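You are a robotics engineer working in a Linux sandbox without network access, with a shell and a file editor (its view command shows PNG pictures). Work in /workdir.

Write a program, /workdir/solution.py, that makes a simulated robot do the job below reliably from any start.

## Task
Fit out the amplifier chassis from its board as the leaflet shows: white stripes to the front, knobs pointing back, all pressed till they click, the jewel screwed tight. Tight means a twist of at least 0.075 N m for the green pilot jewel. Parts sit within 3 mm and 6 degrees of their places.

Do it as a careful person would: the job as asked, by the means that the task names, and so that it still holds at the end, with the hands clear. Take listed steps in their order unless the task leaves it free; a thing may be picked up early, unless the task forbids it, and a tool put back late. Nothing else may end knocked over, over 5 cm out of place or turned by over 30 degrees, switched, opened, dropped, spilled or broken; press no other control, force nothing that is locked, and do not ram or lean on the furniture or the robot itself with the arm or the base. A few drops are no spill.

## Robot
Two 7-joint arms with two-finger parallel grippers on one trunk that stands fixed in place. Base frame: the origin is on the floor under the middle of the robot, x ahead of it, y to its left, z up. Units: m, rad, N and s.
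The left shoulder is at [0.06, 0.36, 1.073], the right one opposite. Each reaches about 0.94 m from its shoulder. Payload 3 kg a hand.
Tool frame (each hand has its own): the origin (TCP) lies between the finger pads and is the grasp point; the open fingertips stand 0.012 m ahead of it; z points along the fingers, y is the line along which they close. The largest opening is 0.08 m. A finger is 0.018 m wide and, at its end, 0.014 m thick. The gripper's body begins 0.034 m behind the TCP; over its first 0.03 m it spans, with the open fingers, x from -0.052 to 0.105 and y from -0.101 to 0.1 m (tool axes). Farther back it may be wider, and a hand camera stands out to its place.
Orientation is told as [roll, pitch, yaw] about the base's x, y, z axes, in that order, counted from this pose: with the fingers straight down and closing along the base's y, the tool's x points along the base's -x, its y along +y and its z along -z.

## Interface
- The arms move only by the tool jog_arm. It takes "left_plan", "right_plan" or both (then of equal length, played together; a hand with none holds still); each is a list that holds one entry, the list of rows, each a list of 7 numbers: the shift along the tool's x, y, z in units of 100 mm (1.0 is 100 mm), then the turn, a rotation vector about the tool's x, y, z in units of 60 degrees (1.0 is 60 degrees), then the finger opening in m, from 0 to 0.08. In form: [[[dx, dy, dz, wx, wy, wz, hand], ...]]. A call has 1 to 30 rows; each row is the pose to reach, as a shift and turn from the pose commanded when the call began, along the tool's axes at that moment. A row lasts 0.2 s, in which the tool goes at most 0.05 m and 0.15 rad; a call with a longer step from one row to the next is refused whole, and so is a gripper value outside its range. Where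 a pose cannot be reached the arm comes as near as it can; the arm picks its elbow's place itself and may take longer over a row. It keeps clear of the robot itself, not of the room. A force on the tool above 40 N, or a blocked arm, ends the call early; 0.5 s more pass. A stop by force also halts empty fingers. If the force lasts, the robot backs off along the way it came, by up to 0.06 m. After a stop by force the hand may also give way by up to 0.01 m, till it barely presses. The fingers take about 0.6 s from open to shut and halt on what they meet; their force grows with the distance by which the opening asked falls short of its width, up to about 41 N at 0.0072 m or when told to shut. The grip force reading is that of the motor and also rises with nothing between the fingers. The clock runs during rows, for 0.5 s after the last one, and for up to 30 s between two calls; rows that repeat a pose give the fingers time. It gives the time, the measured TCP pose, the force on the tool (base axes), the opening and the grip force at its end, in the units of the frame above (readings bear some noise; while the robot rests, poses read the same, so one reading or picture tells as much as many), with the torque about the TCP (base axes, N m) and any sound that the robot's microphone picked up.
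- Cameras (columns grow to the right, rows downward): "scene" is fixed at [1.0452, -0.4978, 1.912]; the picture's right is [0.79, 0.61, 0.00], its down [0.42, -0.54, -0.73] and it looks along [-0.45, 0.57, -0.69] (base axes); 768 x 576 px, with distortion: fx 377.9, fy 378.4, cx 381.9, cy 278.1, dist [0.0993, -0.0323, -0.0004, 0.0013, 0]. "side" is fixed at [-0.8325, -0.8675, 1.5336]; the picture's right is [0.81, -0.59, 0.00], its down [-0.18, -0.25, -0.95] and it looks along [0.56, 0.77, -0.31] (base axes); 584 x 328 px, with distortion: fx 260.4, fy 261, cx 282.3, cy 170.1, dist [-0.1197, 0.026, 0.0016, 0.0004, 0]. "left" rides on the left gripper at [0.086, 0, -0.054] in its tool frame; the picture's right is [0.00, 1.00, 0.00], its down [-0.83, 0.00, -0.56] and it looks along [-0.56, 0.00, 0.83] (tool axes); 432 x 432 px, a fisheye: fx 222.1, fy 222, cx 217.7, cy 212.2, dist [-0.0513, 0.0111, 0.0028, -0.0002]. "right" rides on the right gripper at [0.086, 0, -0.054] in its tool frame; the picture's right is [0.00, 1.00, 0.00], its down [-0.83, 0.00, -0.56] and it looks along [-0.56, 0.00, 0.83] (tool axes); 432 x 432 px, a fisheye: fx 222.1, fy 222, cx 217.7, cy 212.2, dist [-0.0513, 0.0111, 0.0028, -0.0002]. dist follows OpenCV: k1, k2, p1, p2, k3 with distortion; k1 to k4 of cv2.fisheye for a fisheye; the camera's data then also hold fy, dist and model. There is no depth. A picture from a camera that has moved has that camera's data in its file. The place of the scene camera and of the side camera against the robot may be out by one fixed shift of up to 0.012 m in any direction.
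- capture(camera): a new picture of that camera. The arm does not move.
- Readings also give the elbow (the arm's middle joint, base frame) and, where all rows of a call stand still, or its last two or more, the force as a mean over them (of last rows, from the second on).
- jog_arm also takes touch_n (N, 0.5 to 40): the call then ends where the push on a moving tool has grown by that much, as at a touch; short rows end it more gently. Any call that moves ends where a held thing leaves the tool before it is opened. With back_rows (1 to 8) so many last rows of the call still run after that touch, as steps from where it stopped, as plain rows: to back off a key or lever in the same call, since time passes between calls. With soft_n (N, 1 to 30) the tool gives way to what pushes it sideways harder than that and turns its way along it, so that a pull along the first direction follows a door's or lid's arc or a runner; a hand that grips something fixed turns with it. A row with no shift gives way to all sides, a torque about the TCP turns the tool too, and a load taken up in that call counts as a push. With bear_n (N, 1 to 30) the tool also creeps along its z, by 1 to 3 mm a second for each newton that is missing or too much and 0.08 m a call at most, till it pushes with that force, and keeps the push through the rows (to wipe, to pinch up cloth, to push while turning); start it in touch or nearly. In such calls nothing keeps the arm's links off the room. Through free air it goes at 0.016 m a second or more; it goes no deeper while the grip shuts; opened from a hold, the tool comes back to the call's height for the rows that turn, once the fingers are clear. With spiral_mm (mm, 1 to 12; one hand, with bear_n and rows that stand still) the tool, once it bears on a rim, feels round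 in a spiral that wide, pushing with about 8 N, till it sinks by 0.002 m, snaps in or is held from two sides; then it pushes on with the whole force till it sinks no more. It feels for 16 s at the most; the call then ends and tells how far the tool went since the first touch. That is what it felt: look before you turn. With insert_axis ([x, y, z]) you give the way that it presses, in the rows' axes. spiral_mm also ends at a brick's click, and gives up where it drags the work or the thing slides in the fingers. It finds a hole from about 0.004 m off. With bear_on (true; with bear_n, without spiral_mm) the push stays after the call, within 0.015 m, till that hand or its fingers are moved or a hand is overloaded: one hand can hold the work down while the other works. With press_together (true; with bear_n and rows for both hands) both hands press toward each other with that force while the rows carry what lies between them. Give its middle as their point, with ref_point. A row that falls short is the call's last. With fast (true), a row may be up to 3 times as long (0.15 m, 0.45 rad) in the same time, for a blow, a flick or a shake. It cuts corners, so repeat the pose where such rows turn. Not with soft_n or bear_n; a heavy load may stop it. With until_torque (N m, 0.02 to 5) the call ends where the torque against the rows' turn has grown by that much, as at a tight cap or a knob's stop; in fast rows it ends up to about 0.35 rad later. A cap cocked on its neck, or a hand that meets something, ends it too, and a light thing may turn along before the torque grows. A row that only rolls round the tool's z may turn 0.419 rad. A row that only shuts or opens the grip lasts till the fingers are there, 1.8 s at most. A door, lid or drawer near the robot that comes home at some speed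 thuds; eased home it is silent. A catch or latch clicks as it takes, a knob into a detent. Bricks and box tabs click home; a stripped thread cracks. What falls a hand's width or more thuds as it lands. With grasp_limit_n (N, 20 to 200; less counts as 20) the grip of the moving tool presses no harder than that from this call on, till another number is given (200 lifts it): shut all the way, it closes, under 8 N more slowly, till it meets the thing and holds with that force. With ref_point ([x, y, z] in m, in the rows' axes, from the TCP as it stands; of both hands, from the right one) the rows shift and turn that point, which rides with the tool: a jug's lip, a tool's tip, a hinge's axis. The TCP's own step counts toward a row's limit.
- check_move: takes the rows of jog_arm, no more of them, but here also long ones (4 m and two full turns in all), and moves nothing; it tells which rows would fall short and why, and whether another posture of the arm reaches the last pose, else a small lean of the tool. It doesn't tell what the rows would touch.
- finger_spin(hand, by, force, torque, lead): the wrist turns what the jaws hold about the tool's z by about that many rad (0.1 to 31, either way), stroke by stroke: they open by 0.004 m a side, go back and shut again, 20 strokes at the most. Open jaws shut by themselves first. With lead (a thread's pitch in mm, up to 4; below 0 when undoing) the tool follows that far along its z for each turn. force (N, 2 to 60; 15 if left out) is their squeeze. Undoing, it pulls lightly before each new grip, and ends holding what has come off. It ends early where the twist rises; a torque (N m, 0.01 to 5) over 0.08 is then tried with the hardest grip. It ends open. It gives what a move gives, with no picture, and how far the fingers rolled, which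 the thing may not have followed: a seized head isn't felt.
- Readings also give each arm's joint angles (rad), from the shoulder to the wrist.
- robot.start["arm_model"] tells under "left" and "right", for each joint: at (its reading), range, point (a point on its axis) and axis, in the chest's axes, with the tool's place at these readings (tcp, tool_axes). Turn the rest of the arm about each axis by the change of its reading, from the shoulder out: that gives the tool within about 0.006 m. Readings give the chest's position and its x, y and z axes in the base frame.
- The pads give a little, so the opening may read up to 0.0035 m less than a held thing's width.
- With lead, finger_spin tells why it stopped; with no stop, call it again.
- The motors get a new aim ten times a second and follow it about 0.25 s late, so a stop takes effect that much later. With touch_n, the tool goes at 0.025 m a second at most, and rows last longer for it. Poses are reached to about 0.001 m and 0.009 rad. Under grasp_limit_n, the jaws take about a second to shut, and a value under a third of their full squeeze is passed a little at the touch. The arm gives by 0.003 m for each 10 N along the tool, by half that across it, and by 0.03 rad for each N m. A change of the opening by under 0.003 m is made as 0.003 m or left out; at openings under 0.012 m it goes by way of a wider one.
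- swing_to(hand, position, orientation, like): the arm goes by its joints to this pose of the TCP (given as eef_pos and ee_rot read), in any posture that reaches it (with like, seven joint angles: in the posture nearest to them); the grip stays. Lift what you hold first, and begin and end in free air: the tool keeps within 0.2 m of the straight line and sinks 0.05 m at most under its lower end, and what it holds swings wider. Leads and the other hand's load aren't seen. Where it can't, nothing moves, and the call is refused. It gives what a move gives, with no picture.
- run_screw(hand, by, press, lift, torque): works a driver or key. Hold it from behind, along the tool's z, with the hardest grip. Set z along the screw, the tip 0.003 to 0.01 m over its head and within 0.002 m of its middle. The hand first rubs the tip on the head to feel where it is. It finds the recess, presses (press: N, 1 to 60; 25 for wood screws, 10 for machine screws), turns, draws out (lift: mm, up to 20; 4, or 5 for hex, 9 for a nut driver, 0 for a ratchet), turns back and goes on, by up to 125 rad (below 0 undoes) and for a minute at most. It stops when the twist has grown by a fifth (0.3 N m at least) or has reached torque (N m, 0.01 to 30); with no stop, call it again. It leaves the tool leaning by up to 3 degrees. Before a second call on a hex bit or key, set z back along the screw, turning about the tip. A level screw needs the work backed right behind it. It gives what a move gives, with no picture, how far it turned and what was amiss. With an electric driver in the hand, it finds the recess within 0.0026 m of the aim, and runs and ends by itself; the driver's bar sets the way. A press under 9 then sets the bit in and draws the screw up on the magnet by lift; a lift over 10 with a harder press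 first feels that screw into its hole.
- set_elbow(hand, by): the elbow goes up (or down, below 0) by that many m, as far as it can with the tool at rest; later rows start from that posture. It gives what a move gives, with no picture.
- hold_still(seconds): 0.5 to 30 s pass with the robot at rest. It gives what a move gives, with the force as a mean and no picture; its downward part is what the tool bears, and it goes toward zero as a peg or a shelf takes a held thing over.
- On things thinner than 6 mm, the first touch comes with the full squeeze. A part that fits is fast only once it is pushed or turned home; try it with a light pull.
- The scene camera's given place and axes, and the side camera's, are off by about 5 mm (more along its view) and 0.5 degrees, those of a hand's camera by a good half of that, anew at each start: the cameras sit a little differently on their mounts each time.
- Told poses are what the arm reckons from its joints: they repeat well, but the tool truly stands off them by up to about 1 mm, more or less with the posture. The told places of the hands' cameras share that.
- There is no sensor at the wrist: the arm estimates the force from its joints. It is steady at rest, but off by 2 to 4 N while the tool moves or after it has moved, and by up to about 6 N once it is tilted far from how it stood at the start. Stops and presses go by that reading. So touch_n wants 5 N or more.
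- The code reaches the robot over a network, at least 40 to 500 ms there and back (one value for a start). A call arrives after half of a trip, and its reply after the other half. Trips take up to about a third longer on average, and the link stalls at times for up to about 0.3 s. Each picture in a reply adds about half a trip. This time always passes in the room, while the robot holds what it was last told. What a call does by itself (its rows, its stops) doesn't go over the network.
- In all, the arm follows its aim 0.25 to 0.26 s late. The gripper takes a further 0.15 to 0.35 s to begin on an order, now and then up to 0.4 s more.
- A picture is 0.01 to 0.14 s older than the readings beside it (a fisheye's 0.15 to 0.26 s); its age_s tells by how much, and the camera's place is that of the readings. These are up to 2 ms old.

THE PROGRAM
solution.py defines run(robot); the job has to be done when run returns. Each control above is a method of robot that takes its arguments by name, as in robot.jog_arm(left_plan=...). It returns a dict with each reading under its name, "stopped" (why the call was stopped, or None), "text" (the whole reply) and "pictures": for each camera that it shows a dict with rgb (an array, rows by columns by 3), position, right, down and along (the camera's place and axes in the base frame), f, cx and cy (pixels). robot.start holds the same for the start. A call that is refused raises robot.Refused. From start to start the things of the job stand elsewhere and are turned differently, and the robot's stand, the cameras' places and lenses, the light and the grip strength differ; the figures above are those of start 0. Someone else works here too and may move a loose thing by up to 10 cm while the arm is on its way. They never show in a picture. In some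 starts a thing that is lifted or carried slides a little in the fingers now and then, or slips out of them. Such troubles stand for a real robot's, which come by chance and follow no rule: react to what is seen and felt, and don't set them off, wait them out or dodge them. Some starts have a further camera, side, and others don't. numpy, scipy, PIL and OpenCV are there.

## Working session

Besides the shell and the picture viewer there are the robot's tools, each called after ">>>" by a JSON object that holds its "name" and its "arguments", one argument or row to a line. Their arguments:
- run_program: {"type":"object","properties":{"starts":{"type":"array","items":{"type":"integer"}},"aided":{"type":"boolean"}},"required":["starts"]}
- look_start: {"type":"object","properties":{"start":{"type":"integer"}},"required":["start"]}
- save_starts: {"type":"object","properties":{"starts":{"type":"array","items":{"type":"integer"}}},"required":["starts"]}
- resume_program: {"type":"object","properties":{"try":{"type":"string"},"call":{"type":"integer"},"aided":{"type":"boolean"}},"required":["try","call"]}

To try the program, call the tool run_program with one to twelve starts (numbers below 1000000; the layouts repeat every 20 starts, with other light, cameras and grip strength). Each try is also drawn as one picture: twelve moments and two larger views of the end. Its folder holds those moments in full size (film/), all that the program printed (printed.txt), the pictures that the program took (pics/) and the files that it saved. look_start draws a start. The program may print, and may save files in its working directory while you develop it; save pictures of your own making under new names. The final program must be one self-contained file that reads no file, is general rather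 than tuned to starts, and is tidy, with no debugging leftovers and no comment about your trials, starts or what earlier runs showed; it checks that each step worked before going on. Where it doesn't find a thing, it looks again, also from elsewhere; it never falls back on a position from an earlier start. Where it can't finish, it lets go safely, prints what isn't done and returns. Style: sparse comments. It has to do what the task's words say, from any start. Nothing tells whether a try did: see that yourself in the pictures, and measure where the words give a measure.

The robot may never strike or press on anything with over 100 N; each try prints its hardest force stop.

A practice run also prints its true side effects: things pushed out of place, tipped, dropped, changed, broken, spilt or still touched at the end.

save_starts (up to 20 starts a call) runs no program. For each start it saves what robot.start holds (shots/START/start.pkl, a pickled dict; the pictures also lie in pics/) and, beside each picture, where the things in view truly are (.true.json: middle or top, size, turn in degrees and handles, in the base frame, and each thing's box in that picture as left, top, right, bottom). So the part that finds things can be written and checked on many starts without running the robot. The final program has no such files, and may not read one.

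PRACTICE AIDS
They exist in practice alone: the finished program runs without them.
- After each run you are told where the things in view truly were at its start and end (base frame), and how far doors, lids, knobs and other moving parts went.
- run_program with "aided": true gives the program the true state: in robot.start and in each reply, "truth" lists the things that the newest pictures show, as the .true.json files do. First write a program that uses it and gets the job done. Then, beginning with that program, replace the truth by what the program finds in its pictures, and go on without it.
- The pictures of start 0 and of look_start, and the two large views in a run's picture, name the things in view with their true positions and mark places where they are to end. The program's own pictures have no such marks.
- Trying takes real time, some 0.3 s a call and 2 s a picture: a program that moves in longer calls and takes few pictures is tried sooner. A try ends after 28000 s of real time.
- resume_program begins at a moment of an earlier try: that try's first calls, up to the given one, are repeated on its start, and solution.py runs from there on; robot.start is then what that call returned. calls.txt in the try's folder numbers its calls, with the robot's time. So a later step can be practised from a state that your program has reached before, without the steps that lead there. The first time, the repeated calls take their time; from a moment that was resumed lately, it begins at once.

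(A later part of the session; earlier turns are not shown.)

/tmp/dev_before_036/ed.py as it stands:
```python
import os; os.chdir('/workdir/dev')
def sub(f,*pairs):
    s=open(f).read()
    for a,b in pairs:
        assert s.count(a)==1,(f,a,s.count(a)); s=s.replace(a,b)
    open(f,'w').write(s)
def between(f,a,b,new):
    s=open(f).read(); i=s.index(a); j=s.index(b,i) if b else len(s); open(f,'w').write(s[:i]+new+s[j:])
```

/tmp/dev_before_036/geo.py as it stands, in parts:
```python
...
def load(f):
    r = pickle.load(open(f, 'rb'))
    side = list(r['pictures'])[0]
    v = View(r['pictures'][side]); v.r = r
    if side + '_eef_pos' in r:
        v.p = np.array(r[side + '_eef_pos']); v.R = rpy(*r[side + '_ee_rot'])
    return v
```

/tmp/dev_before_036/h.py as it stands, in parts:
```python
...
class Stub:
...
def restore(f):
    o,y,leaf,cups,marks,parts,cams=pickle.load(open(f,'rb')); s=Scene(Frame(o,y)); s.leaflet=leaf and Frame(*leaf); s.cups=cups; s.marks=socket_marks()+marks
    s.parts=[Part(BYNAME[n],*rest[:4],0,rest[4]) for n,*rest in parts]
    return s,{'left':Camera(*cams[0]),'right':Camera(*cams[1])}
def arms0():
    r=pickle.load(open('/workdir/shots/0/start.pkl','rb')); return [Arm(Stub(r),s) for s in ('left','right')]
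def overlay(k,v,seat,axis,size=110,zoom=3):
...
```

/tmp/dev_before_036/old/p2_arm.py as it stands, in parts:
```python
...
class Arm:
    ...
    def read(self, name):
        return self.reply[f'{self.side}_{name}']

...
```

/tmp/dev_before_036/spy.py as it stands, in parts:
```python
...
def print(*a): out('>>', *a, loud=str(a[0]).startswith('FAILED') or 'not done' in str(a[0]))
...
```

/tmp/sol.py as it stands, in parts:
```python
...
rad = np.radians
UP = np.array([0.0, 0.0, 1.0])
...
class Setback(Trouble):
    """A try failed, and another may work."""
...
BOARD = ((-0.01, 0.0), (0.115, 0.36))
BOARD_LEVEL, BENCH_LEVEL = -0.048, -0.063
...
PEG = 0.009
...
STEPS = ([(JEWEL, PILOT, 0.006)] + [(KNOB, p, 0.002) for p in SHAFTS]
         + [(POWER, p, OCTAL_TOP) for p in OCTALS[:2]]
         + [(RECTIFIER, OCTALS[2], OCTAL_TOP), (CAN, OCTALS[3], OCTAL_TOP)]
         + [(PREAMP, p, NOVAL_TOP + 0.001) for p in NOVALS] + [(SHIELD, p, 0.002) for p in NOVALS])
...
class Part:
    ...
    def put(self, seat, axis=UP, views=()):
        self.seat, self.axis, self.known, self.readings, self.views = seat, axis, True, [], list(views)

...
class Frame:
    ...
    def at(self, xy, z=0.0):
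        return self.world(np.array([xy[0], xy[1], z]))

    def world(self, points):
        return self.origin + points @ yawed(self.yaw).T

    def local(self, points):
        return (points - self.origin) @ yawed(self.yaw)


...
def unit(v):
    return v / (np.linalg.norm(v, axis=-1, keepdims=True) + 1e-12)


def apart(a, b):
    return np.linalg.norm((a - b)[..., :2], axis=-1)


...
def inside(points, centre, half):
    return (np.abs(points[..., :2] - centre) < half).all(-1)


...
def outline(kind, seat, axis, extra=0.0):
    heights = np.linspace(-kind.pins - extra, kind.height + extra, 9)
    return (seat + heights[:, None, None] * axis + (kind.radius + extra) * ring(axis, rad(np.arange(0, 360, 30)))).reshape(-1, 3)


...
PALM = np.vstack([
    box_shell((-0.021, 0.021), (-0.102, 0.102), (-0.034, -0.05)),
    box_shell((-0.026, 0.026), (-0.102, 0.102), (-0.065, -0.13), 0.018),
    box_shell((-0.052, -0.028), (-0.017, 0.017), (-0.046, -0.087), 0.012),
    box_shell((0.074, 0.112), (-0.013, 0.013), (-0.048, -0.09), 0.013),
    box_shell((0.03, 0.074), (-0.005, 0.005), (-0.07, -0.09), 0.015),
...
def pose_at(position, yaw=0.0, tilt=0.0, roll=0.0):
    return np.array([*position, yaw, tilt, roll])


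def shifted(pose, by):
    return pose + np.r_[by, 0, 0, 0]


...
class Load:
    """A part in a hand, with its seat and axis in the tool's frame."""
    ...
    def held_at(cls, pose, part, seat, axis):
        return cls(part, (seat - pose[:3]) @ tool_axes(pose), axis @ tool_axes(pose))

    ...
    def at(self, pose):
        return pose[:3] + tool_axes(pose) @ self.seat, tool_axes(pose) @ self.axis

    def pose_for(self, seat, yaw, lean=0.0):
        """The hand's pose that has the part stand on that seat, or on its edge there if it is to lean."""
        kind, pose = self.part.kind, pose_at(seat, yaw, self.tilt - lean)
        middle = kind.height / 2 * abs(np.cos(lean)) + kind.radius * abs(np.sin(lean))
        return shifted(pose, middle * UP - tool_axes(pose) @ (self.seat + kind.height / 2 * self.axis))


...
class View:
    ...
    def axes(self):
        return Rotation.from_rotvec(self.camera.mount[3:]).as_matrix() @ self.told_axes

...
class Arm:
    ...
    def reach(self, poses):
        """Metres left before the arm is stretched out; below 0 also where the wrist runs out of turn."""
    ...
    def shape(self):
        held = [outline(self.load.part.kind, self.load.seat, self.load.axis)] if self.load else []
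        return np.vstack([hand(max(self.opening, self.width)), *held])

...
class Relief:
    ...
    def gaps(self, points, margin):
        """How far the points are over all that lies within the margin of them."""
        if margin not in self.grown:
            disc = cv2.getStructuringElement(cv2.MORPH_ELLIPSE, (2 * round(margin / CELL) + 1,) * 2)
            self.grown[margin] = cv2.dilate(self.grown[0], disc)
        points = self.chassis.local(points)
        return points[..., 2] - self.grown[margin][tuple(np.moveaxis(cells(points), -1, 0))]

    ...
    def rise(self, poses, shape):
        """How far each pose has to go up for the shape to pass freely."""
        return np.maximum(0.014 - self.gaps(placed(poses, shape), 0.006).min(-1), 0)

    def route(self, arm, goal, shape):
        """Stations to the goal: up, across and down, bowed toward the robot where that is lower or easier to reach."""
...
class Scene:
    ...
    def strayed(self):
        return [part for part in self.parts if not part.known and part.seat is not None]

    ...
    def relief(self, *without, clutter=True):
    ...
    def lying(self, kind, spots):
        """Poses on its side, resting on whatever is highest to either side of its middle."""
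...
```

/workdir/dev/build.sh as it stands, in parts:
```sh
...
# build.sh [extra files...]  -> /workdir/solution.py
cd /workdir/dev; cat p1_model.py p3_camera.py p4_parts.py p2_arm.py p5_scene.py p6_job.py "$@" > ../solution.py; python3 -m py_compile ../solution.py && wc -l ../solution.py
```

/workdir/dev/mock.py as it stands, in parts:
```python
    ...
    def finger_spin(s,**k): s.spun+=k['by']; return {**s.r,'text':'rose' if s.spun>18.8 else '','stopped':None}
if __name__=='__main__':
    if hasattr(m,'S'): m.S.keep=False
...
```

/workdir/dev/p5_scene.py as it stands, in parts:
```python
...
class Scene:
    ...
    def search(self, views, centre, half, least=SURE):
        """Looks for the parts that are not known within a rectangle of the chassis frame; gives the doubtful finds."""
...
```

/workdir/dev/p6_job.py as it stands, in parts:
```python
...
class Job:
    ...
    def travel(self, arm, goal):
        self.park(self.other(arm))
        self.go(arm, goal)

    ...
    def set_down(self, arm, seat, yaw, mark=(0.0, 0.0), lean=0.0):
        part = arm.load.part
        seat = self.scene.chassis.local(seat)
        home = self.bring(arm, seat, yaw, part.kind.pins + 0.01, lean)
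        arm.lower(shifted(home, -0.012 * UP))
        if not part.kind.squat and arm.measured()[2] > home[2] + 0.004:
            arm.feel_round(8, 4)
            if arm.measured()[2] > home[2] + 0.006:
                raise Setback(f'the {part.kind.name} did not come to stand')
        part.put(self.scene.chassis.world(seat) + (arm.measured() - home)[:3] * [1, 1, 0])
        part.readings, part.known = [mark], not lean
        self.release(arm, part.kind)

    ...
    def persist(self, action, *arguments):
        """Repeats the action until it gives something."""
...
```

```bash
cd /workdir/dev; python3 - <<'E'
from ed import *
sub('p6_job.py',("if not part.kind.squat and arm.measured()[2] > home[2] + 0.004:","if not (part.kind.squat or lean) and arm.measured()[2] > home[2] + 0.004:"))
E
tail -3 /tmp/mock/log.txt; cat > cover.py <<'E'
"""planning-only chains of remedies on made-up or recorded stuck states"""
import sys; sys.path.insert(0,'/workdir/dev')
from h import *
import sol
from multiprocessing import Pool
KIT=[(.68,-.225,0),(.68,.29,40),(.68,.365,-25),(.825,.29,15),(.825,.365,-20),(.75,.29,-30),(.75,.365,25)]+[(x,y,0) for x in(.825,.75) for y in(-.172,-.227,-.282)]
def state(step):
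    ch=Frame(np.array([0.765,0.05,0.943]),0.0); s=Scene(ch); s.leaflet=Frame(np.array([0.742,0.643,0.88]),0.0)
    for k,(p,(x,y,t),(kind,place,h)) in enumerate(zip(s.parts,KIT,STEPS)):
        p.put(np.array([x,y,0.895+kind.cup])); p.readings=[(rad(t),0.6)]
        if not kind.squat: s.cups.append(np.r_[ch.local(p.seat)[:2],BOARD_LEVEL+(kind.cup or PEG)])
        if k<step: p.put(ch.at(place,h)); p.fitted=True
    return s
class Done(Exception): pass
class VArm(Arm):
    def __init__(s,side): Arm.__init__(s,Stub(START),side); s.w=0.08; s.on=None
    width=property(lambda s:getattr(s,'w',0.08))
    def measured(s): return s.pose if hasattr(s,'pose') else Arm.measured(s)
    def play(s,poses,**o):
        if 'bear_n' in o: s.job.dragged(poses[-1]-s.pose)
        s.pose=poses[-1]; return True
    def lower(s,goal): s.pose=shifted(goal,0.006*UP)
    def jaws(s,o): s.opening=o; s.w=o or s.job.span
    def holds(s,k): return True
    def look(s): return None
START=pickle.load(open('/workdir/shots/0/start.pkl','rb'))
class V(Job):
    def __init__(j,s):
        j.arms=[VArm('left'),VArm('right')]; j.scene=s; j.stops=j.redone=0; j.log=[]
        for a in j.arms: a.job=j; a.pose=pose_at((.55,.3*a.sign,1.12))
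    def go(j,arm,goal):
        st=j.scene.relief().route(arm,shifted(goal,j.scene.relief().rise(goal,PALM)*UP),arm.shape())
        if arm.reach(np.array(st)).min()<-0.002:
            j.scene.balks.append(goal); j.log.append('!'); raise Setback('reach')
        arm.pose=st[-1]
    def seek(j,w):
        for p in j.scene.strayed(): p.known=True
    def face(j,p): p.readings=[(0.3,0.6)]; return []
    def dragged(j,by): j.cur.seat=j.cur.seat+0.8*by[:3]
    def drag(j,p):
        j.cur=p; r=Job.drag(j,p); j.log+=['D']*r; return r
    def lift(j,p,least):
        p.views=[0]*4; r=Job.lift(j,p,least); j.log+=['L' if least>0.002 else 'l']*r; return r
    def take(j,arm,part,pose,lead):
        j.span=2*part.kind.radius; arm.jaws(0.0); arm.load=Load.held_at(pose,part,part.seat,part.axis); arm.source=None; part.known=False; arm.pose=shifted(pose,0.025*UP); j.grip=pose
    def hand_over(j,g):
        r=Job.hand_over(j,g); j.log+=['H']*r; return r
    def set_down(j,arm,seat,yaw,mark=(0.0,0.0),lean=0.0):
        part=arm.load.part; home=arm.load.pose_for(seat,yaw,lean); j.travel(arm,shifted(home,(part.kind.pins+0.024)*UP)); s,a=arm.load.at(home)
        part.put(*((seat,UP*np.sign(a[2])) if abs(a[2])>0.6 else (s,unit(a*[1,1,0])))); part.readings=[mark]; arm.load=None; arm.jaws(part.kind.opening); arm.pose=shifted(home,0.05*UP)
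        j.log.append('_' if part.lies else 'S')
    def carry(j,part,leg):
        part.put(leg.rest); part.readings=[(leg.turn,0.6)]; j.log.append('c' if part.kind is j.kind else 'R')
    def fit(j,part,leg,seat):
        part.put(j.scene.chassis.world(seat)); part.fitted=True; j.log.append('F'); return True
def solve(s,step):
    j=V(s); kind=j.kind=STEPS[step][0]; sol.print=lambda *a:0
    try:
        for k in range(step,13):
            if STEPS[k][0] is kind: j.persist(j.advance,kind,np.array([*STEPS[k][1],STEPS[k][2]]))
    except Trouble as t: return False,''.join(j.log)+' '+str(t),j
    return True,''.join(j.log),j
def moved(a):
    step,which,x,y=a; s=state(step); p=s.parts[which]; p.seat=np.array([x,y,0.895])
    if s.relief(p).gaps(p.seat,p.kind.radius+0.003)<-0.001 or not inside(s.chassis.local(p.seat),BOARD[0],np.array(BOARD[1])-0.011): return None
    return solve(s,step)[:2]
def fallen(step,seed):
    rng=np.random.default_rng(seed); s=state(step); p=s.parts[step]; c=s.chassis.local(p.seat)[:2]; p.known=False; rel=s.relief(); goal=np.array(STEPS[step][1])
    while True:
        spot=np.r_[c+unit(goal-c)*rng.uniform(-0.02,0.05)+rng.normal(0,0.035,2),0][None]; seats,axes=s.lying(p.kind,spot); k=rng.integers(len(seats))
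        if abs(axes[k,2])<0.3 and rel.gaps(outline(p.kind,seats[k],axes[k],-0.002),0).min()>-0.002 and (seats[k]+axes[k]*p.kind.height/2)[2]<0.9+p.kind.radius+0.012*(rng.random()<0.25):
            p.put(seats[k],axes[k]); return s,p
def one(a):
    s,p=fallen(*a); txt=f'{a} {p.kind.name} mid {(p.middle*1000).round()} {p.axis.round(1)}'; t0=time.time(); ok,log,_=solve(s,a[0]); return ok,f'{txt} {log} {time.time()-t0:.0f}s'
def recorded(f):
    s,_=restore(f); step=next(k for k,(kind,place,h) in enumerate(STEPS) if kind.name==RECS[f] and not any(p.fitted and p.kind is kind and apart(p.seat,s.chassis.at(place))<0.01 for p in s.parts))
    for p in s.parts:
        if not p.known: p.seat=None
    txt=' '.join(f'{p.kind.name} {(p.middle*1000).round()} {p.axis.round(1)}' for p in s.parts if p.known and not p.upright)
    ok,log,_=solve(s,step); return f'{f[14:17]}_{f[23:25]}/{f[-6:-3]} {RECS[f]}: {txt} -> {log}'
import re
RECS={}
for f in sorted(glob.glob('/workdir/runs/03[5-9]_start*/log.txt')+glob.glob('/workdir/runs/0[4-9]*_start*/log.txt')):
    for n,k in re.findall(r'make_room #(\d+).*no\n.*FAILED there is no way to move the (.*)',open(f).read()): RECS[f[:-7]+f'u{int(n):03d}.pk']=k
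if __name__=='__main__':
    pool=Pool(2)
    if sys.argv[1]=='moved':
        step,which=int(sys.argv[2]),int(sys.argv[3]); x0,y0=KIT[which][:2]; xs,ys=np.arange(0.655,0.785,0.012),y0+np.arange(-8,9)*0.012
        cases=[(step,which,x,y) for x in xs for y in ys if np.hypot(x-x0,y-y0)<0.102]; res=dict(zip(cases,pool.map(moved,cases,1)))
        print('    ',*(f'{y*1000:6.0f}' for y in ys))
        for x in xs: print(f'{x*1000:4.0f}',*(f"{'' if not r else r[1].replace('F','').replace('c','')[:6] or '.' if r[0] else 'XX':>6}" for r in (res.get((step,which,x,y)) for y in ys)))
    elif sys.argv[1]=='rec': print('\n'.join(pool.map(recorded,[f for f in RECS if len(sys.argv)<3 or f[14:17] in sys.argv[2:]],1)))
    else:
        res=pool.map(one,[(int(st),k) for st in sys.argv[2].split(',') for k in range(int(sys.argv[3]))],1)
        for ok,t in res:
            if not ok or len(sys.argv)>4: print(t)
        print(sum(r[0] for r in res),'of',len(res))
E
export OMP_NUM_THREADS=1 OPENBLAS_NUM_THREADS=1; time python3 cover.py rec
```

```text
 339.8 >> fitted the shield
 342.2 . r {} [ 550. -300. 1123.] [0.0, 0.0, 0.0] 0.041  
 342.2 >> 1711 rows 12 clicked
035_36/055 power valve: power valve [893. 328. 905.] [ 0.9  0.1 -0.3] -> ! there is no way to move the power valve
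035_38/076 rectifier: rectifier [771.  67. 957.] [-0.5 -0.9  0. ] ->  there is no way to move the rectifier
035_38/109 preamp valve: rectifier [771.  68. 957.] [-0.5 -0.9  0. ] preamp valve [ 880. -265.  897.] [-0.3 -0.8  0.5] ->  there is no way to move the preamp valve
036_39/048 power valve: power valve [925. 345. 896.] [-0.  1.  0.] ->  there is no way to move the power valve
036_39/106 shield: power valve [924. 344. 896.] [-0.  1.  0.] shield [ 792. -157.  907.] [ 1.   0.3 -0. ] ->  there is no way to move the shield
036_40/085 preamp valve: preamp valve [ 780. -186.  906.] [0.3 0.9 0. ] -> RL_LHHSF
036_41/040 knob:  ->  there is no way to move the knob
036_41/112 preamp valve: preamp valve [ 773. -159.  906.] [-0. -1.  0.] -> DL!!!!!!!!!!!!!!!!!!!!!! too many tries failed
036_43/105 filter can: filter can [793. 287. 910.] [ 0.3 -0.9 -0. ] -> L_LHHSF
036_44/062 power valve: power valve [791. 318. 910.] [-0.  1.  0.] rectifier [717. 323. 910.] [-0.9 -0.5 -0.1] -> DL_LHHSF
036_46/033 knob:  -> DDF
036_46/047 power valve: power valve [831. 367. 923.] [ 0.2  1.  -0. ] ->  there is no way to move the power valve
036_46/127 preamp valve: power valve [831. 367. 923.] [ 0.2  1.  -0. ] preamp valve [ 793. -235.  905.] [-0.3  1.   0. ] -> DDL_LHSF
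036_46/147 shield: power valve [830. 368. 923.] [ 0.2  1.  -0. ] preamp valve [ 794. -235.  905.] [-0.3  1.   0. ] shield [ 775. -157.  909.] [ 0.9 -0.5 -0. ] ->  there is no way to move the shield
real	1m26.949s
user	2m37.337s
sys	0m6.828s
```

```bash
cd /workdir/dev; export OMP_NUM_THREADS=1 OPENBLAS_NUM_THREADS=1; time python3 cover.py moved 1 1
```

```text
        194    206    218    230    242    254    266    278    290    302    314    326    338    350    362    374    386
 655      .                                  .      .      .      .      .      .      .      .      .      .      .      .
 667                                         .      .      .      .      .      .      .      .                           D
 679                                         .      .      .      .      .      .      .      D                            
 691                                         D      .      .      .      .      .      .      D                           D
 703                                         D      D      D      .      .      .      .      .      .      .      .      .
 715                                         D      D      D      D      D      D      D      .      .      .      D       
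 727                                        XX     XX                          XX      D     XX                            
 739                                        XX                                        XX                                   
 751                                        XX                                        XX                                   
 763                                        XX                                        XX     XX                            
 775                                        XX     XX                          XX     XX                                   
real	1m58.600s
user	3m45.641s
sys	0m9.047s
```

```bash
cd /workdir/runs; python3 - <<'E'
import re,glob,collections,numpy as np
D=collections.defaultdict(list); sn=collections.Counter()
for f in glob.glob('0[23]*/log.txt'):
    L=open(f).read().split('\n')
    for i,l in enumerate(L):
        m=re.search(r'confirm #\d+ \(\d+s\) (\D+) err',l)
        if not m: continue
        j=max(k for k in range(i) if ' bring ' in L[k]); home=float(re.search(r'home \[\s*\S+\s+\S+\s+([\d.]+)',L[j]).group(1))
        for t in L[j+1:i]:
            if 'snap' in t: sn[m.group(1),re.search(r'\{.*?\}',t).group(0)]+=1
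        t=re.search(r"'touch_n': 6\} \[\s*\S+\s+\S+\s+([\d.]+)",L[j+1])
        if t: D[m.group(1)].append(float(t.group(1))-home)
for k,v in D.items(): print(k,len(v),np.percentile(v,[0,10,50,75,90,100]).round(1))
for k in sorted(sn): print(k,sn[k])
E
```

```text
jewel 27 [-0.6 -0.1  0.7  3.3  3.8  4.7]
knob 45 [ 0.5  1.2  1.7  2.8 11.1 12.4]
power valve 38 [ 5.2  5.5  6.3  7.8 11.8 12.7]
rectifier 23 [ 5.3  5.7  7.2 10.9 11.7 12.5]
preamp valve 66 [ 1.9  5.9  6.8  7.6  9.4 10.9]
shield 67 [ 0.1  1.   9.3 10.  10.4 51.8]
filter can 22 [ 0.5  0.9  1.8  2.4 12.2 12.9]
('filter can', "{'bear_n': 30, 'spiral_mm': 4}") 3
('filter can', "{'touch_n': 30}") 19
('filter can', "{'touch_n': 40}") 1
('knob', "{'bear_n': 30, 'spiral_mm': 4}") 3
('knob', "{'touch_n': 30}") 38
('knob', "{'touch_n': 40}") 4
('power valve', "{'bear_n': 30, 'spiral_mm': 4}") 4
('power valve', "{'touch_n': 30}") 34
('preamp valve', "{'bear_n': 30, 'spiral_mm': 4}") 4
('preamp valve', "{'touch_n': 14}") 21
('preamp valve', "{'touch_n': 30}") 41
('rectifier', "{'bear_n': 30, 'spiral_mm': 4}") 2
('rectifier', "{'touch_n': 30}") 21
('shield', "{'bear_n': 30, 'spiral_mm': 4}") 35
('shield', "{'touch_n': 30}") 33
```

```bash
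cd /workdir/dev; export OMP_NUM_THREADS=1 OPENBLAS_NUM_THREADS=1; time python3 cover.py moved 0 0
```

```text
       -321   -309   -297   -285   -273   -261   -249   -237   -225   -213   -201   -189   -177   -165   -153   -141   -129
 655                    .      .      .      .      .      .      .      .      .      .      .      .      .              
 667                    .      .      .      .      .      .      .      .      .      .      .      .      D              
 679                    .      .      .      .      .      .      .      .      .      .      .      D      D              
 691                    .      .      .      .      .      .      .      .      .      .      .      D      D              
 703                    .      .      .      .      .      .      .      .      D      D      D      D      D              
 715                    .      .      .      .      .      .      D      D      D      D      D      D      D              
 727                                         D      D                           D      D                   RD              
 739                                                                           RD                                          
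 751                                                                                                                       
 763                                                                           XX                                          
 775                                        RD     RD     RD            XX     XX    RDD                                   
real	2m26.512s
user	4m32.427s
sys	0m7.763s
```

```bash
cd /workdir/dev; wc -l *.py *.sh; cat build.sh; ls /workdir
```

```text
   213 aided_job.py
   179 aided_job_v1.py
    84 base.py
    97 cover.py
    19 drops.py
     8 ed.py
    43 geo.py
    48 h.py
    65 mock.py
    23 mont.py
   269 p1_model.py
   142 p2_arm.py
   199 p3_camera.py
   230 p4_parts.py
   209 p5_scene.py
   666 p6_job.py
   111 spy.py
     8 t.py
    17 upto.py
     3 build.sh
     7 mkexp.sh
  2640 total
#!/bin/bash
# build.sh [extra files...]  -> /workdir/solution.py
cd /workdir/dev; cat p1_model.py p3_camera.py p4_parts.py p2_arm.py p5_scene.py p6_job.py "$@" > ../solution.py; python3 -m py_compile ../solution.py && wc -l ../solution.py
__pycache__
dev
pics
runs
shots
solution.py
start0
tab.py
```

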